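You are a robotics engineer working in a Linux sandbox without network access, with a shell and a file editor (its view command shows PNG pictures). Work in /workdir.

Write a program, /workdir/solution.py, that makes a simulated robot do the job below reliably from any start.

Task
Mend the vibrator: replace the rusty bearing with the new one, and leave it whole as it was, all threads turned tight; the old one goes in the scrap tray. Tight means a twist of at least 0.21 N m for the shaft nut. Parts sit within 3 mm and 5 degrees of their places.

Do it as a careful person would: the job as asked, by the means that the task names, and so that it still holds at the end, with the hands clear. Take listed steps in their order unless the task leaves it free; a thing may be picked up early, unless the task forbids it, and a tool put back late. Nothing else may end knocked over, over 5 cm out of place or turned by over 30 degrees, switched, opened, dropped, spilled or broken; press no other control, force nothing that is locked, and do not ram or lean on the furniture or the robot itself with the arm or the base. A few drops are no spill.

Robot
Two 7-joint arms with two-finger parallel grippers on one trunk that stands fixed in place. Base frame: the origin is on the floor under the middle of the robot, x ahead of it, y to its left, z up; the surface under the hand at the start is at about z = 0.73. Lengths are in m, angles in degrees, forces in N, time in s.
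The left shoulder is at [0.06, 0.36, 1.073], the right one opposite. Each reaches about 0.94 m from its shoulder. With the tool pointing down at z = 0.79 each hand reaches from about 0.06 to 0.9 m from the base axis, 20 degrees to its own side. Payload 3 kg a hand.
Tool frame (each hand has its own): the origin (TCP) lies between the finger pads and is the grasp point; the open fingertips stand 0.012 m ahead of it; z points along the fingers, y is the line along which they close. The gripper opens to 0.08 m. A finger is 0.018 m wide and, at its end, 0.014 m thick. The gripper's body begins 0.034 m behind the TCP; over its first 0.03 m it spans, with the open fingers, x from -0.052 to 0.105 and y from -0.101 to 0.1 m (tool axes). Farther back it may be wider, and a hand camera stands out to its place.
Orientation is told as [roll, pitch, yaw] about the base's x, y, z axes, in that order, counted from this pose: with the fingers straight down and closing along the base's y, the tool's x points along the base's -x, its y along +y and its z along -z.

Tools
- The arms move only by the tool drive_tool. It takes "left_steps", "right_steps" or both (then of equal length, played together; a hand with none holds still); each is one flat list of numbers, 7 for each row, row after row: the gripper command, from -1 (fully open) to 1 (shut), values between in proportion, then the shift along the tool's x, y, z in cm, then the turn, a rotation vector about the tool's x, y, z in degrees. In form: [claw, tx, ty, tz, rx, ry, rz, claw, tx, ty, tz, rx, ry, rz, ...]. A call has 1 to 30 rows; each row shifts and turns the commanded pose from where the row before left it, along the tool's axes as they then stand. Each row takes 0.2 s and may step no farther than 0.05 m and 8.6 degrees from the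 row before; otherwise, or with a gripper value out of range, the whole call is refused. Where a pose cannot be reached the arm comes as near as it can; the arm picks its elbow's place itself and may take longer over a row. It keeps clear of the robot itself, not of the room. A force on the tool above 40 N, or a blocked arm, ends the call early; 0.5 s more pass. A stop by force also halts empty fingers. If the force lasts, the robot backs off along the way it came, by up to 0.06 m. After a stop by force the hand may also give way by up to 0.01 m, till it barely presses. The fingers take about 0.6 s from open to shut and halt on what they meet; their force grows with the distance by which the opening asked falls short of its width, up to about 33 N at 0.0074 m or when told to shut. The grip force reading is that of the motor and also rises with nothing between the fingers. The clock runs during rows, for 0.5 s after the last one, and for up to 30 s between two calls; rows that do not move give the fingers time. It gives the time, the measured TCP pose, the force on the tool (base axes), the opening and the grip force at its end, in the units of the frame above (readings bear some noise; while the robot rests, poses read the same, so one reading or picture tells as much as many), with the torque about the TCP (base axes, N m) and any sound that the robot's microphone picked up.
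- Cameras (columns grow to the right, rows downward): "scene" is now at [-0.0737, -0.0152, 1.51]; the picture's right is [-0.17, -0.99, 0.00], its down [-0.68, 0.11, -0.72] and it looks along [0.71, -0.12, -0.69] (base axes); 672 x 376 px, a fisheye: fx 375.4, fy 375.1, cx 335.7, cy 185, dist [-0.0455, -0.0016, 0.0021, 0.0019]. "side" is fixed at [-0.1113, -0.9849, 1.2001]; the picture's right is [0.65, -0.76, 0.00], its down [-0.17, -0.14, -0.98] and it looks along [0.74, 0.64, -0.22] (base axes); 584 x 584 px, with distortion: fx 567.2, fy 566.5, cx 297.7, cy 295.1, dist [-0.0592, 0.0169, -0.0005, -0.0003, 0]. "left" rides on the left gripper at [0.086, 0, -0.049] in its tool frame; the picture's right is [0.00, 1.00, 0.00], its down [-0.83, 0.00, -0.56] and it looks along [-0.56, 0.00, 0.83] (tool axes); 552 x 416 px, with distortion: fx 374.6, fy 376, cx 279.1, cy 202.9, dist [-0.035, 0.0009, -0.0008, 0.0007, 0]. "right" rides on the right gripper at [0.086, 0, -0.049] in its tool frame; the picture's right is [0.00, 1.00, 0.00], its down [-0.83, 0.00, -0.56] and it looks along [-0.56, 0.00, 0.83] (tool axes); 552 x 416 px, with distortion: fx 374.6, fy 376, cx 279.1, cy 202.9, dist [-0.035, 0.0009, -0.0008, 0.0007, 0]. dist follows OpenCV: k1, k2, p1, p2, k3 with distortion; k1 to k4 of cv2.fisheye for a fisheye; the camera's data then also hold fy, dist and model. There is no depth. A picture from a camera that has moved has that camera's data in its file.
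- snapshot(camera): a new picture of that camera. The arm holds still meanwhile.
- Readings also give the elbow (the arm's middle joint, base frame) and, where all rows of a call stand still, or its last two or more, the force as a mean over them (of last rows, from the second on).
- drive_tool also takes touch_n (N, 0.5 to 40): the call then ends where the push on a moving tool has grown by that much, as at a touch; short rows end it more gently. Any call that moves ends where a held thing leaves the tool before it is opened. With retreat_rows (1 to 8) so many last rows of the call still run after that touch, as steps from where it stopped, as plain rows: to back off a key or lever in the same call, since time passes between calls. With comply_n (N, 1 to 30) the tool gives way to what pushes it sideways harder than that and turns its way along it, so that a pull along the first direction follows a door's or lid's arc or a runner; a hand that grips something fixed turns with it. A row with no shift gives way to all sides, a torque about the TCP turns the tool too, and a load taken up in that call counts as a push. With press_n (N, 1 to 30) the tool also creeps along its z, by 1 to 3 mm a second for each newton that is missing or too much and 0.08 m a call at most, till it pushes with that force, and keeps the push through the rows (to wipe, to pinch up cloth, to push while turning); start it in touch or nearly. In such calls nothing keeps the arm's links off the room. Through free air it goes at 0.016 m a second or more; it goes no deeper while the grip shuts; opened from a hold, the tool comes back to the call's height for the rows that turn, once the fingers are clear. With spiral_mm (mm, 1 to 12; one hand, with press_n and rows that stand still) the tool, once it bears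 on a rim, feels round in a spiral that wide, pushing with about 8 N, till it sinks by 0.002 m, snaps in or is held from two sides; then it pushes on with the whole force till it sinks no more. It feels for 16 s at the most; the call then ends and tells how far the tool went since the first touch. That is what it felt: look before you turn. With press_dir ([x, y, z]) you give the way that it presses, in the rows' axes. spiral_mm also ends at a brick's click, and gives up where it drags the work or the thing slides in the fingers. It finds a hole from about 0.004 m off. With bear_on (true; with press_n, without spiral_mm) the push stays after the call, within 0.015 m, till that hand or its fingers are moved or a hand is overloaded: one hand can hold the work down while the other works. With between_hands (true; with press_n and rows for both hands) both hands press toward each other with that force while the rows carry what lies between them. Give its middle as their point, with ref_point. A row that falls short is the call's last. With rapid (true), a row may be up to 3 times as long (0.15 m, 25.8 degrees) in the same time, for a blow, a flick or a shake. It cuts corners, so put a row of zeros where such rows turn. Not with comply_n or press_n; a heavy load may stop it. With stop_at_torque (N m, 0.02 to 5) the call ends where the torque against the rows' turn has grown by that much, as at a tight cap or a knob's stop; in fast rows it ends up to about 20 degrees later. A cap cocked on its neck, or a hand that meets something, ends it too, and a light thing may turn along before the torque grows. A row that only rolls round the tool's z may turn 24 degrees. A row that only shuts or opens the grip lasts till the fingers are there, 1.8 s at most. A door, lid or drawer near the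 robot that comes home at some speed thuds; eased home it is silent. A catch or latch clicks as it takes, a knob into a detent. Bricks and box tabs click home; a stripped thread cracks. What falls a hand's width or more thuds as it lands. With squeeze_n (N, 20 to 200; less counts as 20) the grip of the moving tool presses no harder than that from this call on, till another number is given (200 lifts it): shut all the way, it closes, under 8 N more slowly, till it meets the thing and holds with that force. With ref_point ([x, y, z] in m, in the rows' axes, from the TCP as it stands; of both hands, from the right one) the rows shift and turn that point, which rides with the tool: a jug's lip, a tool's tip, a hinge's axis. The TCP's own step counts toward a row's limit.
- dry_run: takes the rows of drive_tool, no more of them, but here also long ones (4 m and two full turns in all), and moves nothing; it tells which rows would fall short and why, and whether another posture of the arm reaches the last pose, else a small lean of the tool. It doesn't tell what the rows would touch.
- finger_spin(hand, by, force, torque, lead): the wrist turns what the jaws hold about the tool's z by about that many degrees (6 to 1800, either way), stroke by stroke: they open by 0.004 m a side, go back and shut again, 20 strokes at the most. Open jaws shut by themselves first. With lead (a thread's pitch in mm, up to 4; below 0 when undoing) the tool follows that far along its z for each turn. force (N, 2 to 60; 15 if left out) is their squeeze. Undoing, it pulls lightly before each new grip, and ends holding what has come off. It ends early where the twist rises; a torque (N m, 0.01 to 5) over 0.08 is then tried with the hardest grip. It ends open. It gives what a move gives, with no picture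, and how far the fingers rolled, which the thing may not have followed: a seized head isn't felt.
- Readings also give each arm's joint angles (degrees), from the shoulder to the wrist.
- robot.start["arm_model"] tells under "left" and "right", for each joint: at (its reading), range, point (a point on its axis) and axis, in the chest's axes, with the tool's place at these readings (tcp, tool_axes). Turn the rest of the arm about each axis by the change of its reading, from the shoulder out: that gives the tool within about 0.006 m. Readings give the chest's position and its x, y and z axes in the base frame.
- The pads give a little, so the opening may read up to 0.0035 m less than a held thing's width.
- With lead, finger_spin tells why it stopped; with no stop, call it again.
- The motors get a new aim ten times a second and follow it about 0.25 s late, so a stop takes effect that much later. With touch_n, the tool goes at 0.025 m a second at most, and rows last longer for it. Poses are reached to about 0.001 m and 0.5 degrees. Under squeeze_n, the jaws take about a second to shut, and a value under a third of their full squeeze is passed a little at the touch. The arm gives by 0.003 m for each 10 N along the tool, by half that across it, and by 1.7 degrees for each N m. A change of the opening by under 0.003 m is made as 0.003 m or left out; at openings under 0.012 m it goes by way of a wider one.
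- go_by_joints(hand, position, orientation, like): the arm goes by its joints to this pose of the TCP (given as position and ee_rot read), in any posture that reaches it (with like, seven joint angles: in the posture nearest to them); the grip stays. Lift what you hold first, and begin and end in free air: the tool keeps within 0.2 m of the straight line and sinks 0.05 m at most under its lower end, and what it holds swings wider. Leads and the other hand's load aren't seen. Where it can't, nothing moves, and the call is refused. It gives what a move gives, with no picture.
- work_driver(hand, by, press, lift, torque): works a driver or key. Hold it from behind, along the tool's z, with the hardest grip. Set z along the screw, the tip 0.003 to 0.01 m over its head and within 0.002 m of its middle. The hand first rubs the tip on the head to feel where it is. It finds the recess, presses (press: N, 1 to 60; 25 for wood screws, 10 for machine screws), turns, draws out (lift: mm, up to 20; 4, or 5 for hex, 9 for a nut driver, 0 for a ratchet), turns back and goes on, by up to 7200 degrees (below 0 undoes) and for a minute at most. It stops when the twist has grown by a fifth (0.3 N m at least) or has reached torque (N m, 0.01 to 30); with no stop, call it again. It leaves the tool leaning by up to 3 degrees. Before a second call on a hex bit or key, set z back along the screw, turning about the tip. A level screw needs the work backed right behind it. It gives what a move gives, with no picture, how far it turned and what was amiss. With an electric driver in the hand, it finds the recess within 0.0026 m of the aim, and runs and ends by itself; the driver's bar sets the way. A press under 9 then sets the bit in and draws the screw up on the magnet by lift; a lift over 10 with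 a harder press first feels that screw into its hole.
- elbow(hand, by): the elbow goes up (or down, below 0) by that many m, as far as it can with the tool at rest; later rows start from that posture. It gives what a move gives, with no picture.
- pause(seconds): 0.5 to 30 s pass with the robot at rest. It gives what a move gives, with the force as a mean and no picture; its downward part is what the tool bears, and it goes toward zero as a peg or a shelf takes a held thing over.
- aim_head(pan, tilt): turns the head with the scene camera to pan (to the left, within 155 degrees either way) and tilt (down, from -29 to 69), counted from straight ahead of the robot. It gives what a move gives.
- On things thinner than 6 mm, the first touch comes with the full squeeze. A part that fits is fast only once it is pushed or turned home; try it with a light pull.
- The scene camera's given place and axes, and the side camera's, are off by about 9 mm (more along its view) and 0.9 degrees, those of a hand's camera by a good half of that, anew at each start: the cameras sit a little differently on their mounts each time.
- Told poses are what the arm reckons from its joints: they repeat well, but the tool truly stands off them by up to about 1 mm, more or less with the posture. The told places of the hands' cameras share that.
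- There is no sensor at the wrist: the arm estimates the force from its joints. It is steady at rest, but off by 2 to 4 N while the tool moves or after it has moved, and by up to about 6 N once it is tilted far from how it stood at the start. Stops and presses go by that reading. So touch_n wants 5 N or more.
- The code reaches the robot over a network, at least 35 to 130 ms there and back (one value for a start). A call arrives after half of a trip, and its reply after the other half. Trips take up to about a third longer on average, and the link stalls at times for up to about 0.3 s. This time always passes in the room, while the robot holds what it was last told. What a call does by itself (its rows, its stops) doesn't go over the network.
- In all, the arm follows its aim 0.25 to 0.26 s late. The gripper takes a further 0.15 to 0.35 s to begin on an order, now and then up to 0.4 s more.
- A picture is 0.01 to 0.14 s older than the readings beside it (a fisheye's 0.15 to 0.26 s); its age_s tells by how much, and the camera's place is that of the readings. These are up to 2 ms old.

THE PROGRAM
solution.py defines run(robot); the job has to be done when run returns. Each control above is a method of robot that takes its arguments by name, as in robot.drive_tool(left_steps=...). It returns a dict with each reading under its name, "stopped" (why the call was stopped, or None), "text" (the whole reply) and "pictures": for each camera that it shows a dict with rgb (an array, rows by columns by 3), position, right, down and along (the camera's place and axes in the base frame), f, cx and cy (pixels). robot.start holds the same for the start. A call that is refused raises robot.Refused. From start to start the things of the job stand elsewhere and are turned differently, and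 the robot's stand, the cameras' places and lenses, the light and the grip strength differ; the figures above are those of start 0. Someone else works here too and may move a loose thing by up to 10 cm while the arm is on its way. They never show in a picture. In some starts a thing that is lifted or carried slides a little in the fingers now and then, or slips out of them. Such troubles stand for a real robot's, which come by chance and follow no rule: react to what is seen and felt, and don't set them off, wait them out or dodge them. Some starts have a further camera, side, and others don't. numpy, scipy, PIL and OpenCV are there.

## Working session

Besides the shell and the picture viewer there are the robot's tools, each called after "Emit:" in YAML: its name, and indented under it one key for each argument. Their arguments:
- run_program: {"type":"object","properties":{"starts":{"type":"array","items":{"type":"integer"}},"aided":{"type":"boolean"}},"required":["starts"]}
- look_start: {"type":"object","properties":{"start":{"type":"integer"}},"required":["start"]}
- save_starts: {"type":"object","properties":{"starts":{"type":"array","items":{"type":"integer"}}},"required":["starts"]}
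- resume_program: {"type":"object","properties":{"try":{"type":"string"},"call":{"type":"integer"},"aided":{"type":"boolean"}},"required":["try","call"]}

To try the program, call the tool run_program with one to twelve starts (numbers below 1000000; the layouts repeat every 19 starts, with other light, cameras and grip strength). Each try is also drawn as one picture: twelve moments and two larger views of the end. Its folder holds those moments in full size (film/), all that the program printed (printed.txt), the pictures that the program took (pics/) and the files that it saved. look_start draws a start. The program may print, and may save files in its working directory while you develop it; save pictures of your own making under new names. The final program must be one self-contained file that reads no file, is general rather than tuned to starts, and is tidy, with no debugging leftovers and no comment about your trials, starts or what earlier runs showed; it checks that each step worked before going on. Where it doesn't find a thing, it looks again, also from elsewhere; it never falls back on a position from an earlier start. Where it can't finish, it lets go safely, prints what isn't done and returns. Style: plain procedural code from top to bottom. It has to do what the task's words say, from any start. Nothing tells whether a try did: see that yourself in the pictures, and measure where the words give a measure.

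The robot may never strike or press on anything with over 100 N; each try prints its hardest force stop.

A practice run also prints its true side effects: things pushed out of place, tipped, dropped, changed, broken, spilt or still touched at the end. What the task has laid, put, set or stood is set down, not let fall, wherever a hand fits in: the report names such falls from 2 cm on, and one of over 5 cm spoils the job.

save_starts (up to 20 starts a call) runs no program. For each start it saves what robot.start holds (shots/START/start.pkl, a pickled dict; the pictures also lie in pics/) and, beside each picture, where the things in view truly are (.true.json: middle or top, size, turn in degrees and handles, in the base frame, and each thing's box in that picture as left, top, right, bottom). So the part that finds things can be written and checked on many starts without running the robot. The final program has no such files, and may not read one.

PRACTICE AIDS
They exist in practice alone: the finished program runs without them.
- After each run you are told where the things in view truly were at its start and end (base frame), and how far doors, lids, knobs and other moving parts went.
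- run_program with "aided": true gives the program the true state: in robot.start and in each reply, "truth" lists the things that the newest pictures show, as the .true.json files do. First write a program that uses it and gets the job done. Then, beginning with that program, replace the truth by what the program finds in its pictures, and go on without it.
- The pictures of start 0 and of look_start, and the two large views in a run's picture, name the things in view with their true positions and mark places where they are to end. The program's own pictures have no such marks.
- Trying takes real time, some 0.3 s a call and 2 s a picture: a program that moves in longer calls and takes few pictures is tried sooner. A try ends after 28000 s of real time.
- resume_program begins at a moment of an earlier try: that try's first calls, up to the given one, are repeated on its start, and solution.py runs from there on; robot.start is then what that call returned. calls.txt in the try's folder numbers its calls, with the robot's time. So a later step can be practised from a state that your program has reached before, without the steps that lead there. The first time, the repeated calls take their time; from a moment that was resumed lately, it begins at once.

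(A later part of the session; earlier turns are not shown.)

```bash
cd /workdir/src; ls -la . ../dev; cat mk.sh; cat a_vision.py
```

```text
.:
total 84
drwxr-xr-x 2 agent agent  4096 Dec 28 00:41 .
drwxr-xr-x 8 agent agent  4096 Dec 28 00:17 ..
-rw-r--r-- 1 agent agent 19838 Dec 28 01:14 a_vision.py
-rw-r--r-- 1 agent agent 11751 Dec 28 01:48 b_motion.py
-rw-r--r-- 1 agent agent 30355 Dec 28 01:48 c_job.py
-rw-r--r-- 1 agent agent   310 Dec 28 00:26 mk.sh
-rw-r--r-- 1 agent agent  4355 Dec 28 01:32 z_debug.py

../dev:
total 168
drwxr-xr-x 2 agent agent  4096 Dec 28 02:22 .
drwxr-xr-x 8 agent agent  4096 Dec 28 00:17 ..
-rw-r--r-- 1 agent agent 17368 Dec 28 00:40 a_vision_v1.py
-rw-r--r-- 1 agent agent 18772 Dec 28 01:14 a_vision_v2.py
-rw-r--r-- 1 agent agent  9103 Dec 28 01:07 b_v1.py
-rw-r--r-- 1 agent agent  2641 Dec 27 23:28 ba.py
-rw-r--r-- 1 agent agent 25295 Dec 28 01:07 c_v1.py
-rw-r--r-- 1 agent agent  1182 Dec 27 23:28 cam.py
-rw-r--r-- 1 agent agent  1407 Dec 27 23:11 e1.py
-rw-r--r-- 1 agent agent  1075 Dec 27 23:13 e2.py
-rw-r--r-- 1 agent agent  1397 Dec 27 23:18 e3.py
-rw-r--r-- 1 agent agent  1487 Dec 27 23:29 e4.py
-rw-r--r-- 1 agent agent  1151 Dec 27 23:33 e5.py
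-rw-r--r-- 1 agent agent   556 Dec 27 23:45 e6.py
-rw-r--r-- 1 agent agent   668 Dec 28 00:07 e7.py
-rw-r--r-- 1 agent agent  1494 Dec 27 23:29 kin.py
-rw-r--r-- 1 agent agent  1168 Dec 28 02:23 lg.py
-rw-r--r-- 1 agent agent  5602 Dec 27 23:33 lib0.py
-rw-r--r-- 1 agent agent   289 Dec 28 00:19 m0.pkl
-rw-r--r-- 1 agent agent   802 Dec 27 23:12 mont.py
-rw-r--r-- 1 agent agent  1381 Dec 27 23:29 ortho.py
-rw-r--r-- 1 agent agent   586 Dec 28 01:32 sm.py
-rw-r--r-- 1 agent agent  1926 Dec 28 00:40 vt.py
-rw-r--r-- 1 agent agent   156 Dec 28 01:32 x.sh
-rw-r--r-- 1 agent agent   184 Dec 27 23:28 x0r.npy
cd /workdir/src
if [ "$1" = final ]; then cat a_vision.py b_motion.py c_job.py > ../solution.py; else cat a_vision.py b_motion.py c_job.py z_debug.py > ../solution.py; fi
python -m pyflakes ../solution.py 2>/dev/null; python -c "import ast;ast.parse(open('/workdir/solution.py').read())"; wc -l ../solution.py
"""Replace the rusty bearing of the vibrator motor and put the motor together again.

Lengths are in m and angles in degrees, in the base frame. A part's pose is (p, R): p lies on the
axis of its bore, in its underside. A tool orientation is (yaw, pitch), with the yaw counted on
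through whole turns so that the wrist is never wound past its stops.
"""
import re

import cv2
import numpy as np
from scipy.optimize import least_squares
from scipy.spatial.transform import Rotation

S = {}
TABLE = 0.73
UP = np.array([0.0, 0.0, 1.0])


# ---------------------------------------------------------------- geometry and part models

def turn(vector):
    return Rotation.from_rotvec(vector, degrees=True).as_matrix()


def level(yaw):
    return turn([0, 0, yaw])


def tool_axes(yaw, pitch):
    return level(yaw) @ turn([0, pitch, 0]) @ np.diag([-1.0, 1.0, -1.0])


def yaw_of(R):
    return np.degrees(np.arctan2(R[1, 0] - R[0, 1], R[0, 0] + R[1, 1]))


def tilt_of(R):
    return np.degrees(np.arccos(np.clip(R[2, 2], -1, 1)))


def wrap(angle, period=360):
    return (angle + period / 2) % period - period / 2


def circle(radius, x=0.0, corners=64, start=0.0):
    a = np.radians(start) + np.arange(corners) * 2 * np.pi / corners
    return np.c_[x + radius * np.cos(a), radius * np.sin(a)]


def box(length, width):
    return np.array([[1, 1], [-1, 1], [-1, -1], [1, -1]]) * [length / 2, width / 2]


def hull(*outlines):
    return cv2.convexHull(np.vstack(outlines).astype(np.float32))[:, 0].astype(float)


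def along_outline(outline, z, spacing):
    """Evenly spaced points of a closed outline at height z, and their tangents."""
    closed = np.vstack([outline, outline[:1]])
    side = np.diff(closed, axis=0)
    ends = np.r_[0, np.cumsum(np.linalg.norm(side, axis=1))]
    count = max(12, int(ends[-1] / spacing))
    s = (np.arange(count) + 0.5) * ends[-1] / count
    i = np.searchsorted(ends, s) - 1
    tangent = side[i] / np.diff(ends)[i, None]
    points = closed[i] + tangent * (s - ends[i])[:, None]
    return np.c_[points, np.full(count, z)], np.c_[tangent, np.zeros(count)]


def model(layers, period, hue, toppled):
    """A part made of layers (outline, from z, to z); a layer that goes down is a hole.

    period is the turn after which the part looks the same (0: round) and hue its range of hues.
    toppled lists the other ways in which it can lie, as a tip and a turn about its own axis.
    """
    radius = max(np.linalg.norm(outline, axis=1).max() for outline, _, _ in layers)
    cell = radius / 100
    heights, floors = np.zeros((2, 205, 205), np.float32)
    edges = []
    for outline, z0, z1 in layers:
        inside = cv2.fillPoly(np.zeros_like(heights), [np.round((outline / cell + 102) * 16).astype(np.int32)],
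                              1, shift=4) > 0
        floors[inside & (heights == 0)] = z0
        heights[inside] = z1
        edges += [along_outline(outline, z, radius / 20) for z in {z0, z1}]
    rows, columns = 8 * np.array(np.nonzero(heights[::8, ::8]))
    points, spots = np.vstack([e[0] for e in edges]), (np.c_[columns, rows] - 102) * cell
    top, floor = (np.c_[spots, z[rows, columns]][::len(spots) // 40] for z in (heights, floors))
    return dict(radius=radius, height=float(heights.max()), heights=heights, floors=floors, period=period, hue=hue,
                solids=[layer for layer in layers if layer[2] > layer[1]], body=np.vstack([points[::3], top, floor]),
                core=floor + (top - floor) * np.resize([0.9, 0.2, 0.6], (len(top), 1)),
                points=points, tangents=np.vstack([e[1] for e in edges]),
                toppled=[turn([0, tip, 0]) @ level(spin) for tip, spin in toppled])


def edges_of(name, pose, eye):
    """Points and tangents of a part's rims, and of the lines along which its flanks turn from the eye."""
    part, (p, R) = PARTS[name], pose
    points, tangents = [part['points']], [part['tangents']]
    for outline, z0, z1 in part['solids']:
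        rays, sides = outline - ((eye - p) @ R)[:2], np.roll(outline, -1, 0) - outline
        facing = rays[:, 0] * sides[:, 1] > rays[:, 1] * sides[:, 0]
        heights = np.arange(z0, z1, part['radius'] / 20)[1:]
        for corner in outline[facing != np.roll(facing, 1)]:
            points.append(np.c_[np.tile(corner, (len(heights), 1)), heights])
            tangents.append(np.tile(UP, (len(heights), 1)))
    return p + np.vstack(points) @ R.T, np.vstack(tangents) @ R.T


HALF_MOON = hull(circle(0.038)[circle(0.038)[:, 0] > -1e-6], circle(0.015))
WEIGHT = model([(HALF_MOON, 0, 0.012), (box(0.0122, 0.0122), 0.012, 0)], 360, (-20, 12), [(90, 0), (90, 157)])
BEARING = [(hull(circle(0.021), circle(0.009, 0.031), circle(0.009, -0.031)), 0, 0.008),
           (circle(0.0039, 0.031), 0.008, 0), (circle(0.0039, -0.031), 0.008, 0),
           (circle(0.020), 0.008, 0.020), (circle(0.0165), 0.020, 0.020),
           (circle(0.0118), 0.020, 0.020), (circle(0.0085), 0.020, 0)]
PARTS = {
    'cover': model([(circle(0.0498), 0, 0.0907), (circle(0.0126), 0.0907, 0.1126)], 0, (32, 68), [(90, 0)]),
    'nut': model([(circle(0.009), 0, 0.0054), (circle(0.015, corners=12), 0.0054, 0.0164),
                  (circle(0.00425), 0.0164, 0)], 30, (28, 68), [(180, 0), (90, 15), (42, 15)]),
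    'upper weight': WEIGHT,
    'lower weight': WEIGHT,
    'spacer': model([(circle(0.014), 0, 0.012), (circle(0.0085), 0.012, 0)], 0, None, [(90, 0)]),
    'old bearing': model(BEARING, 180, (8, 36), [(180, 0), (92, 67), (92, -67)]),
    'new bearing': model(BEARING, 180, (195, 245), [(180, 0), (92, 67), (92, -67)]),
    'tray': model([(hull(*[circle(0.01) + corner for corner in box(0.1395, 0.0995)]), 0.003, 0.0285)], 180,
                  (-20, 12), []),
    'shaft': model([(circle(0.008), 0, 0.056), (circle(0.004), 0.056, 0.074)], 0, None, []),
}


# ---------------------------------------------------------------- cameras

def slab(*sections):
    return np.array([[x, y, z] for half, y0, y1, z in sections for x in (-half, half) for y in (y0, y1)])


FINGER = [slab((0.009, 0.0015, 0.0150, 0.0105), (0.009, 0.0015, 0.016, -0.010)),
          slab((0.0105, 0.008, 0.016, -0.005), (0.0115, 0.012, 0.038, -0.034))]


def told_pose(reading, hand):
    roll, pitch, yaw = reading[hand + '_ee_rot']
    axes = level(yaw) @ turn([0, pitch, 0]) @ turn([roll, 0, 0]) @ tool_axes(0, 0)
    return np.array(reading[hand + '_position'], float), axes


def compose(a, b):
    return a[0] + a[1] @ b[0], a[1] @ b[1]


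def place(pose, points):
    return pose[0] + points @ pose[1].T


def inverse(pose):
    return -pose[1].T @ pose[0], pose[1].T


def make_view(picture, camera, reading):
    """A picture with its camera's place; that of a hand's camera follows from the tool and the mount."""
    view = dict(picture, camera=camera, image=picture['rgb'].astype(np.float32))
    view['free'] = np.ones(view['image'].shape[:2], np.float32)
    u, _, v = np.linalg.svd(np.array([view['right'], view['down'], view['along']]).T)
    view['eye'], view['axes'] = np.array(view['position'], float), u @ v
    if camera != 'scene':
        position, axes = view['tool'] = told_pose(reading, camera)
        mount = S['mount'].setdefault(camera, compose(inverse(view['tool']), (view['eye'], view['axes'])))
        view['eye'], view['axes'] = compose(view['tool'], mount)
        for side in (-1, 1):
            for piece in FINGER:
                corners = (piece + [0, reading[camera + '_opening'] / 2, 0]) * [1, side, 1]
                outline = hull(project(view, position + corners @ axes.T))
                cv2.fillConvexPoly(view['free'], np.round(outline).astype(np.int32), 0)
    return view


def project(view, points):
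    x, y, z = np.moveaxis((points - view['eye']) @ view['axes'], -1, 0)
    a, b = x / np.maximum(z, 1e-4), y / np.maximum(z, 1e-4)
    r2 = a * a + b * b + 1e-12
    if view['model'] == 'fisheye':
        angle = np.arctan(np.sqrt(r2))
        gain = angle * np.polyval([*view['dist'][::-1], 1], angle ** 2) / np.sqrt(r2)
        a, b = a * gain, b * gain
    else:
        k1, k2, p1, p2, k3 = view['dist']
        r2 = np.minimum(r2, 2)
        gain = np.polyval([k3, k2, k1, 1], r2)
        a, b = (a * gain + 2 * p1 * a * b + p2 * (r2 + 2 * a * a),
                b * gain + 2 * p2 * a * b + p1 * (r2 + 2 * b * b))
    return np.stack([view['f'] * a + view['cx'], view['fy'] * b + view['cy']], -1)


def sample(image, pixels):
    return cv2.remap(image, np.clip(pixels, -9, 9999).astype(np.float32), None, cv2.INTER_LINEAR)


def from_above(view, corner, cell, shape, z):
    """The picture laid onto the plane at height z (rows along x), and where it shows that plane."""
    x, y = np.meshgrid(corner[0] + np.arange(shape[0]) * cell, corner[1] + np.arange(shape[1]) * cell,
                       indexing='ij')
    pixels = project(view, np.stack([x, y, np.full(x.shape, z)], -1))
    return sample(view['image'], pixels), sample(view['free'], pixels) > 0.999


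def has_hue(image, camera, hues):
    """Where an image shows a clear colour in this range, with the grey table taken as white."""
    hsv = cv2.cvtColor(image / S['white'][camera], cv2.COLOR_RGB2HSV)
    return ((hsv[..., 0] - hues[0]) % 360 < hues[1] - hues[0]) & (hsv[..., 1] > 0.24) & (hsv[..., 2] > 0.12)


def hidden(points, eye, name, pose):
    """Which points the part at this pose hides from the eye."""
    part = PARTS[name]
    start, goal = (points - pose[0]) @ pose[1], (eye - pose[0]) @ pose[1]
    way = (goal - start) / np.linalg.norm(goal - start, axis=1, keepdims=True)
    steps = np.geomspace(0.05 * part['radius'], 2 * (part['radius'] + part['height']), 50)
    ray = start[:, None] + way[:, None] * steps[:, None]
    cells = ray[..., :2] * 100 / part['radius'] + 102
    top, floor = sample(part['heights'], cells), sample(part['floors'], cells)
    body = sample((part['heights'] > 0).astype(np.float32), cells) > 0.99
    return (body & (ray[..., 2] < top - 0.0003) & (ray[..., 2] > floor + 0.0001)).any(1)


def table_matches(views, centre):
    """Pairs of rays, each in its camera's axes, that two views cast onto the same spot of the table."""
    cell, size, half, slack = 0.0008, 420, 22, 36
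    corner = centre[:2] - cell * size / 2
    maps = []
    for view in views:
        image, seen = from_above(view, corner, cell, (size, size), TABLE)
        grey = np.log(image.mean(2) + 5)
        grain = (cv2.GaussianBlur(grey, (0, 0), 1.2) - cv2.GaussianBlur(grey, (0, 0), 6))
        seen = cv2.erode(seen.astype(np.uint8), np.ones((15, 15)))
        maps.append((np.clip(grain, -0.12, 0.12) * seen, cv2.erode(seen, np.ones((2 * half, 2 * half)))))
    pairs = []
    grid = range(half + slack, size - half - slack, 30)
    for i, j in zip(*np.triu_indices(len(views), 1)):
        for r, c in ((r, c) for r in grid for c in grid if maps[i][1][r, c] and maps[j][1][r, c]):
            wide = half + slack
            alike = cv2.matchTemplate(maps[j][0][r - wide:r + wide + 1, c - wide:c + wide + 1],
                                      maps[i][0][r - half:r + half + 1, c - half:c + half + 1],
                                      cv2.TM_CCOEFF_NORMED)
            a, b = np.unravel_index(alike.argmax(), alike.shape)
            if alike[a, b] < 0.65 or min(a, b) == 0 or max(a, b) == 2 * slack:
                continue
            shift = [k - slack + (v[2] - v[0]) / (4 * v[1] - 2 * v[0] - 2 * v[2] + 1e-9)
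                     for k, v in ((a, alike[a - 1:a + 2, b]), (b, alike[a, b - 1:b + 2]))]
            spots = [np.r_[corner + (np.array([r, c]) + s) * cell, TABLE] for s in (0, shift)]
            pairs.append([np.r_[k, (spot - views[k]['eye']) @ views[k]['axes']] for k, spot in zip((i, j), spots)])
    return np.array(pairs).reshape(-1, 2, 4)


def fit_mount(hand, views, centre):
    """Set the camera's mount so that the table's grain agrees in all views; returns the misfit."""
    told = S['mount'][hand]
    places = np.array([view['tool'][0] for view in views])
    axes = np.array([view['tool'][1] for view in views])
    x = np.zeros(7)
    for _ in range(2):
        pairs = table_matches(views, centre)
        if len(pairs) < 60:
            return np.inf
        index = pairs[..., 0].astype(int)

        def mount(x):
            return compose(told, (x[:3] / 1000, turn(x[3:6])))

        def misfit(x):
            offset, turned = mount(x)
            eye = (places + axes @ offset)[index]
            ray = np.einsum('npab,npb->npa', (axes @ turned)[index], pairs[..., 1:])
            spot = eye + ray * (TABLE + x[6] / 1000 - eye[..., 2:]) / ray[..., 2:]
            return np.r_[(spot[:, 0] - spot[:, 1])[:, :2].ravel() * 1000, x / [5, 5, 8, 0.5, 0.5, 0.5, 0.3]]

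        solved = least_squares(misfit, x, loss='cauchy', f_scale=0.6)
        x = solved.x
        for view in views:
            view['eye'], view['axes'] = compose(view['tool'], mount(x))
    S['mount'][hand] = mount(x)
    return float(np.median(np.abs(solved.fun))) / 1000


# ---------------------------------------------------------------- finding parts in a picture

def guesses(view, name, centre, reach, rest=np.eye(3)):
    """The likeliest poses of a part within reach of centre, by its colour and edges; rest tells how it lies."""
    part, eye = PARTS[name], view['eye']
    heights = part['body'] @ rest[2]
    plane, origin = centre[2] + np.ptp(heights) * 0.7, centre - UP * heights.min() * (tilt_of(rest) > 0)
    cell = max(part['radius'] / 40, min(eye[2] - plane, 0.9) / 300, 0.0008)
    half = reach + 1.5 * max(part['radius'], part['height']) + 0.02
    corner, size = centre[:2] - half, int(2 * half / cell)
    image, seen = from_above(view, corner, cell, (size, size), plane)
    image = cv2.GaussianBlur(image, (0, 0), 0.7)
    slope = np.gradient(image, axis=0) + 1j * np.gradient(image, axis=1)
    edge = (slope ** 2).sum(2) / ((np.abs(slope) ** 2).sum(2) + 80)
    edge *= cv2.erode(seen.astype(np.uint8), np.ones((7, 7)))
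    edge = cv2.GaussianBlur(edge.real, (0, 0), 1) + 1j * cv2.GaussianBlur(edge.imag, (0, 0), 1)
    paint = has_hue(image, view['camera'], part['hue']) & seen if part['hue'] else seen

    def look_up(grid, places, points):
        gain = (eye[2] - plane) / (eye[2] - origin[2] - points[:, 2])
        index = [np.clip((((places[:, k, None] + points[:, k] - eye[k]) * gain + eye[k] - corner[k]) / cell
                          + 0.5).astype(int), 0, size - 1) for k in (0, 1)]
        return grid[index[0], index[1]]

    steps = np.arange(-reach, reach + cell, 1.5 * cell)
    places = np.stack(np.meshgrid(steps, steps), -1).reshape(-1, 2)
    places = centre[:2] + places[np.linalg.norm(places, axis=1) <= reach + cell]
    around = np.vstack([part['core'][::4] @ (level(yaw) @ rest).T for yaw in range(0, 360, 90)])
    places = places[look_up(paint, places, around).mean(1) > 0.15]
    best, best_yaw = np.full(len(places), -1.0), np.zeros(len(places))
    for yaw in np.arange(0, (part['period'] or 1) if abs(rest[2, 2]) > 0.99 else 360, 6):
        R = level(yaw) @ rest
        points, tangents = (values[::3] for values in edges_of(name, (origin, R), eye))
        shown = ~hidden(points, eye, name, (origin, R))
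        course = ((tangents + (eye - points) * tangents[:, 2:] / (points - eye)[:, 2:]) @ [1, 1j, 0])[shown]
        score = -(look_up(edge, places, points[shown] - origin) @ np.exp(-2j * np.angle(course))).real / shown.sum()
        score += 0.3 * look_up(paint, places, part['core'] @ R.T).mean(1)
        best_yaw[score > best] = yaw
        best = np.maximum(best, score)
    found = []
    while len(found) < 4 and len(best) and best.max() > 0:
        i = best.argmax()
        found.append(((np.r_[places[i], origin[2]], level(best_yaw[i]) @ rest), best[i]))
        best[np.linalg.norm(places - places[i], axis=1) < 0.3 * part['radius']] = 0
    return found


def fit(view, name, pose, leeway, others=(), blur=3.0):
    """Pull a part's edges onto those of the picture.

    leeway tells how far the pose may be off: shifts (mm) and turns along the base's axes.
    Returns the pose and how well the edges agree, from 0 to 1.
    """
    part, (p, R) = PARTS[name], pose
    unit = np.array(leeway, float) * np.repeat([0.001, np.pi / 180], 3)
    moved, middle = np.zeros(6), UP * part['height'] * 0.7
    offsets = np.arange(-16, 16.1, 0.5)
    for width in (blur, blur / 2, 1.0, 0.8):
        points, tangents = edges_of(name, (p, R), view['eye'])
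        shown = ~hidden(points, view['eye'], name, (p, R))
        for other in others:
            shown &= ~hidden(points, view['eye'], *other)
        pixels = project(view, points)
        tangent = project(view, points + 1e-4 * tangents) - pixels
        tangent /= np.linalg.norm(tangent, axis=1, keepdims=True) + 1e-12
        normal = tangent[:, ::-1] * [1, -1]
        shown &= sample(view['free'], pixels[:, None] + normal[:, None] * [[-3], [0], [3]]).min(1) > 0.999
        if shown.sum() < 25:
            return (p, R), 0.0
        points, pixels, tangent, normal = points[shown], pixels[shown], tangent[shown], normal[shown]
        line = pixels[:, None] + normal[:, None] * offsets[:, None]

        def strength(way, other_way):
            step = sum(sample(view['image'], line + (k * other_way + way)[:, None])
                       - sample(view['image'], line + (k * other_way - way)[:, None]) for k in (-1, 0, 1))
            return np.linalg.norm(step, axis=2) / 3

        edge = np.maximum(strength(normal, tangent) - strength(tangent, normal), 0)
        edge *= sample(cv2.erode(view['free'], np.ones((5, 5))), line) > 0.999
        peak = np.zeros_like(edge)
        inner, before, after = edge[:, 1:-1], edge[:, :-2], edge[:, 2:]
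        peak[:, 1:-1] = ((inner > before) & (inner >= after)) * inner ** 2 / (inner ** 2 + 15 ** 2)
        where = np.tile(offsets, (len(edge), 1))
        where[:, 1:-1] += 0.25 * np.clip((after - before) / np.maximum(2 * inner - before - after, 1e-6), -1, 1)
        pivot = p + R @ middle
        motions = [np.eye(3)[k] for k in range(3)] + [np.cross(np.eye(3)[k], points - pivot) for k in range(3)]
        slopes = np.stack([((project(view, points + 1e-5 * m) - pixels) * normal).sum(1) / 1e-5
                           for m in motions], 1) * unit
        step = np.zeros(6)
        for _ in range(8):
            pull = peak * np.exp(-0.5 * ((where - (slopes @ step)[:, None]) / width) ** 2)
            trust = pull.sum(1) / (pull.sum(1) + 0.2)
            target = (pull * where).sum(1) / (pull.sum(1) + 1e-9)
            weighted = slopes.T * trust / (4 * width ** 2)
            step = np.linalg.solve(weighted @ slopes + np.eye(6), weighted @ target - moved)
        moved += step
        R = turn(np.degrees(step[3:] * unit[3:])) @ R
        p = pivot + step[:3] * unit[:3] - R @ middle
    tolerance = np.maximum(1.2, 0.0004 * view['f'] / np.linalg.norm(points - view['eye'], axis=1))[:, None]
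    agreement = (peak * np.exp(-0.5 * ((where - (slopes @ step)[:, None]) / tolerance) ** 2)).max(1)
    return (p, R), float(agreement.sum() / max(len(agreement), 0.3 * len(part['points'])))


def find(view, name, centre, reach, others=(), fallen=False):
    """Poses at which the picture shows the part near centre, the best first: upright, unless it has fallen."""
    leeway = [3, 3, 0, 0, 0, 4 if PARTS[name]['period'] else 0]
    upright = [guess for guess, _ in guesses(view, name, centre, reach)]
    fits = [fit(view, name, guess, leeway, others) for guess in upright]
    if fallen:
        toppled = [guess for rest in PARTS[name]['toppled'] for guess, _ in guesses(view, name, centre, reach, rest)]
        for guess in upright + toppled:
            pose, quality = fit(view, name, guess, [4, 4, 5, 12, 12, 6], others, blur=5)
            fits.append((pose, quality - 0.05))
    return sorted(fits, key=lambda result: -result[1])
```

```bash
cd /workdir/src; cat b_motion.py
```

```text
# ---------------------------------------------------------------- room for the hands

SIDE = {'right': 1, 'left': -1}
STUD_TOP = TABLE + 0.161
SEAT = {'cover': 0.080, 'nut': 0.143, 'upper weight': 0.131, 'lower weight': 0.119, 'spacer': 0.107,
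        'old bearing': 0.087, 'new bearing': 0.087}
MAP_CORNER, MAP_CELL, MAP_SHAPE = np.array([0.1, -0.9]), 0.004, (300, 450)


def cells(points):
    index = np.round((points[..., :2] - MAP_CORNER) / MAP_CELL).astype(np.int32)
    return np.clip(index, 0, np.array(MAP_SHAPE, np.int32) - 1)


def grown(grid, by):
    size = 2 * round(by / MAP_CELL) + 1
    return cv2.dilate(grid, cv2.getStructuringElement(cv2.MORPH_ELLIPSE, (size, size)))


def terrain(without, margin):
    """A map of the heights of the table and all on it but one part, grown sideways by margin."""
    top = np.maximum(S['leaflet'], TABLE)

    def add(outline, z, filled=True):
        layer, corners = np.zeros_like(top), [np.ascontiguousarray(cells(outline)[:, ::-1])]
        if filled:
            cv2.fillPoly(layer, corners, z)
        else:
            cv2.polylines(layer, corners, True, z, 2)
        np.maximum(top, layer, out=top)

    bolts = [(circle(0.007) + corner, 0.016) for corner in box(0.13, 0.13)]
    motor = [(box(0.16, 0.16), 0.008), (circle(0.058), 0.08), (box(0.04, 0.052) + [0.06, 0], 0.06),
             (circle(0.046), 0.087), (circle(0.008), STUD_TOP - TABLE)]
    stack = [(circle(PARTS[name]['radius']), SEAT[name] + PARTS[name]['height'])
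             for name in S['stack'] if name != without]
    for yaw in S['motor yaws']:
        for outline, height in motor + bolts + stack:
            add(S['axis'][:2] + outline @ level(yaw)[:2, :2].T, TABLE + height)
    for name, pose in S['at'].items():
        if name != without and name not in S['stack']:
            points = place(pose, PARTS[name]['points'])
            add(hull(points[:, :2]), points[:, 2].max(), filled=name != 'tray')
    return grown(top, margin)


def block(xs, ys, zs):
    spans = [np.linspace(a, b, int(abs(b - a) / 0.012) + 2) for a, b in (xs, ys, zs)]
    return np.stack(np.meshgrid(*spans), -1).reshape(-1, 3)


HAND = np.vstack([block((-0.022, 0.022), (-0.102, 0.102), (-0.034, -0.045)),
                  block((-0.032, 0.032), (-0.102, 0.102), (-0.06, -0.1)),
                  block((-0.052, -0.03), (-0.03, 0.03), (-0.045, -0.075)),
                  block((0.03, 0.106), (-0.025, 0.025), (-0.034, -0.075)),
                  block((-0.05, 0.05), (-0.05, 0.05), (-0.11, -0.16))])
JAW = np.vstack([block((-0.009, 0.009), (0, 0.014), (0.012, -0.01)),
                 block((-0.011, 0.011), (0.012, 0.036), (-0.028, -0.034))])
FOREARM = block((-0.2, 0.05), (-0.05, 0.05), (-0.075, -0.07))


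def shoulder(hand):
    return np.array(S['now']['chest position']) + [0.06, -0.36 * SIDE[hand], 0]


def heading(hand, point):
    x, y = point[:2] - shoulder(hand)[:2]
    return np.degrees(np.arctan2(y, x))


def mid_yaw(hand, point):
    """The tool's yaw at this point with the wrist midway between its stops."""
    return heading(hand, point) + 45 * SIDE[hand]


def wrist_yaw(hand, pose):
    middle = mid_yaw(hand, pose[0])
    return middle + wrap(np.degrees(np.arctan2(-pose[1][0, 1], pose[1][1, 1])) - middle)


def lean(axes):
    return 180 - tilt_of(axes)


def wrist_centre(hand, pose):
    behind = pose[0] - 0.207 * pose[1][:, 2]
    inward = shoulder(hand) - behind
    inward -= pose[1][:, 2] * (inward @ pose[1][:, 2])
    return behind + 0.088 * inward / np.linalg.norm(inward)


def in_reach(hand, pose, spare=0.012):
    """Whether the arm gets to this pose with so much length to spare and the wrist off its stops."""
    stretch = np.linalg.norm(wrist_centre(hand, pose) - shoulder(hand))
    twist = abs(wrist_yaw(hand, pose) - mid_yaw(hand, pose[0]))
    toward = pose[1][:2, 2] @ level(heading(hand, pose[0]))[:2, 0]
    return 0.3 < stretch < 0.719 - spare and twist < 145 and toward > -0.25


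def clearance(hand, pose, opening, room, load=np.zeros((0, 3))):
    """How far hand, forearm and load (points in the tool's frame) stay above the map room."""
    jaw = JAW + [0, opening / 2, 0]
    wrist = wrist_centre(hand, pose)
    points = np.vstack([place(pose, np.vstack([HAND + [0, 0, 0.004], jaw, jaw * [1, -1, 1], load])),
                        place((wrist, level(heading(hand, wrist))), FOREARM)])
    return (points[:, 2] - room[tuple(cells(points).T)]).min()


def free_spots(name, wish):
    """Bare places on the table with space around them for a hand, the nearest to wish first."""
    spots = np.argwhere(S['bare'][::5, ::5]) * 5 * MAP_CELL + MAP_CORNER
    others = [(S['axis'], 0.21)] + [(pose[0], 0.2 if {name, other} & {'cover', 'tray'} else 0.115)
                                    for other, pose in S['at'].items() if other != name]
    for point, gap in others:
        spots = spots[np.linalg.norm(spots - point[:2], axis=1) > gap]
    spots = spots[np.argsort(np.linalg.norm(spots - wish[:2], axis=1))]
    return np.c_[spots, np.full(len(spots), TABLE)]


# ---------------------------------------------------------------- moving the arms

def call(control, **arguments):
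    try:
        reply = getattr(S['robot'], control)(**arguments)
    except S['robot'].Refused as refusal:
        raise RuntimeError(f'the robot refused {control}: {refusal}')
    S['now'].update(reply)
    return reply


def look(camera):
    return make_view(call('snapshot', camera=camera)['pictures'][camera], camera, S['now'])


def tool(hand):
    return told_pose(S['now'], hand)


def raised(pose, by):
    return pose[0] + UP * by, pose[1]


def at_height(pose, z):
    return raised(pose, z - pose[0][2])


def poses_between(hand, start, goal, step):
    """The way from one pose to another; where the tool's lean changes, it bows toward the shoulder."""
    yaw0, yaw1 = wrist_yaw(hand, start), wrist_yaw(hand, goal)
    rest = level(-yaw0) @ start[1]
    tip = Rotation.from_matrix(rest.T @ level(-yaw1) @ goal[1]).as_rotvec(degrees=True)
    inward = (shoulder(hand) - (start[0] + goal[0]) / 2) * [1, 1, 0]
    bow = np.clip(min(0.005 * (np.linalg.norm(tip) - 12), np.linalg.norm(inward) - 0.5), 0, None)
    count = int(max((np.linalg.norm(goal[0] - start[0]) + 3 * bow) / step,
                    (abs(yaw1 - yaw0) + np.linalg.norm(tip)) / 8)) + 1
    return [(start[0] + (goal[0] - start[0]) * t + inward / np.linalg.norm(inward) * bow * np.sin(np.pi * t),
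             level(yaw0 + (yaw1 - yaw0) * t) @ rest @ turn(tip * t)) for t in np.linspace(0, 1, count + 1)]


def rows_along(hand, poses):
    steps = [compose(inverse(a), b) for a, b in zip(poses, poses[1:])]
    return [[S['claw'][hand], *shift * 100, *Rotation.from_matrix(R).as_rotvec(degrees=True)]
            for shift, R in steps] + still(hand)


def still(hand, count=1):
    return [[S['claw'][hand], 0, 0, 0, 0, 0, 0]] * count


def drive(hand, rows, **options):
    """Play rows and keep track of the commanded pose. Returns whether an asked-for stop ended them."""
    for first in range(0, len(rows), 30):
        some = rows[first:first + 30]
        reply = call('drive_tool', **{hand + '_steps': [float(number) for row in some for number in row]}, **options)
        stopped = reply['stopped'] or ''
        last = re.search(r'row (\d+)', stopped)
        for row in some[:int(last[1]) - 1 if last else None]:
            S['aim'][hand] = compose(S['aim'][hand], (np.array(row[1:4]) / 100, turn(row[4:])))
        S['heard'] += re.findall(r'heard: (.*)', reply['text'])
        if "row's line" in stopped:
            S['aim'][hand] = tool(hand)[0], S['aim'][hand][1]
        elif stopped or 'out of reach' in reply['text']:
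            S['aim'][hand] = tool(hand)
        if 'asked' in stopped:
            return True
        if stopped:
            raise RuntimeError(stopped.split(';')[0])
        if np.linalg.norm(tool(hand)[0] - S['aim'][hand][0]) > 0.03:
            S['aim'][hand] = tool(hand)
    return False


def follow(hand, poses, **options):
    touched = drive(hand, rows_along(hand, poses), **options)
    if not options and np.linalg.norm(tool(hand)[0] - poses[-1][0]) > 0.01:
        raise RuntimeError(f'the {hand} arm fell short')
    return touched


def move(hand, goal, step=0.04, **options):
    return follow(hand, poses_between(hand, S['aim'][hand], goal, step), **options)


def settle(hand, goal):
    """Go to a pose, and take up what friction in the joints leaves of the way."""
    for attempt in range(3):
        p, R = tool(hand)
        askew = np.degrees(Rotation.from_matrix(R.T @ goal[1]).magnitude()) > 0.8
        if np.linalg.norm((goal[0] - p)[:2]) < 0.0005 and abs(goal[0][2] - p[2]) < 0.001 and not askew:
            break
        if attempt:
            S['aim'][hand] = goal[0] + 0.7 * (p - goal[0]), R if askew else goal[1]
        move(hand, goal)


def feel(hand, z, force=8, step=0.003):
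    """Go straight up or down to height z; returns whether something stopped the tool on the way."""
    return move(hand, at_height(S['aim'][hand], z), step, touch_n=force)


def travel(hand, goal):
    """Go over all that is in the way. A held part takes the way that keeps it lowest and ends above the goal."""
    start, opening = S['aim'][hand], 0.04 * (1 - S['claw'][hand])
    carried = [name for name in S['held'] if S['held'][name][0] == hand]
    if carried:
        load = place(S['held'][carried[0]][1], PARTS[carried[0]]['body'])
        room, opening = terrain(carried[0], 0.016) + 0.01, S['now'][hand + '_opening']
        room = np.maximum(room, TABLE + (0.038 if carried[0] == 'old bearing' else 0.018))
        axes = max(start, goal, key=lambda pose: pose[0][2])[1]
        detours = [(S['axis'] + level(angle) @ [gap, 0, 0], axes) for angle in range(90, 271, 15) for gap in (0.15, 0.19)]
    else:
        load, room, detours = np.zeros((0, 3)), np.maximum(terrain(None, 0.03) + 0.02, TABLE + 0.125), []
    ways, step = [], 0.02 if carried else 0.03
    for stops in [[]] + [[stop] for stop in detours if in_reach(hand, stop)]:
        stops = [at_height(pose, TABLE + 0.1) for pose in [start, *stops, goal]]
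        poses = [pose for a, b in zip(stops, stops[1:]) for pose in poses_between(hand, a, b, step)[:-1]] + stops[-1:]
        gone = np.r_[0, np.cumsum(np.linalg.norm(np.diff([p for p, _ in poses], axis=0), axis=1))]
        heights = np.array([pose[0][2] - clearance(hand, pose, opening, room, load) for pose in poses])
        heights[[0, -1]] = np.maximum(heights[[0, -1]], [start[0][2], goal[0][2]])
        heights = (heights - np.abs(gone - gone[:, None]) * np.sqrt((0.046 / step) ** 2 - 1)).max(1)
        lengths = np.hypot(np.diff(gone), np.diff(heights))
        ways.append((lengths @ (heights[1:] - TABLE) ** 2, [at_height(*pair) for pair in zip(poses, heights)]))
    way = min(ways, key=lambda way: way[0])[1]
    ends = [way[-1]] if carried else poses_between(hand, way[-1], goal, 0.04)
    follow(hand, poses_between(hand, start, way[0], 0.04) + way[1:] + ends[1:])


def claw_for(opening):
    return float(np.clip(1 - opening / 0.04, -1, 1))


def jaws(hand, opening):
    S['claw'][hand] = claw_for(opening)
    drive(hand, still(hand, 2))


def park(hand):
    """Take a hand out of the way, and bring its elbow back up where it has wandered sideways."""
    point = shoulder(hand) + [0.36, -0.2 * SIDE[hand], 0.04]
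    yaw = float(heading(hand, point))
    if np.linalg.norm(S['aim'][hand][0] - point) > 0.02:
        travel(hand, (point, tool_axes(yaw, 0)))
    if abs(S['now'][hand + '_joint angles'][2]) > 25:
        call('go_by_joints', hand=hand, position=point.tolist(), orientation=[0, 0, yaw],
             like=[yaw * SIDE[hand], -25, 0, 138, 0, 67, 0])
        S['aim'][hand] = tool(hand)
```

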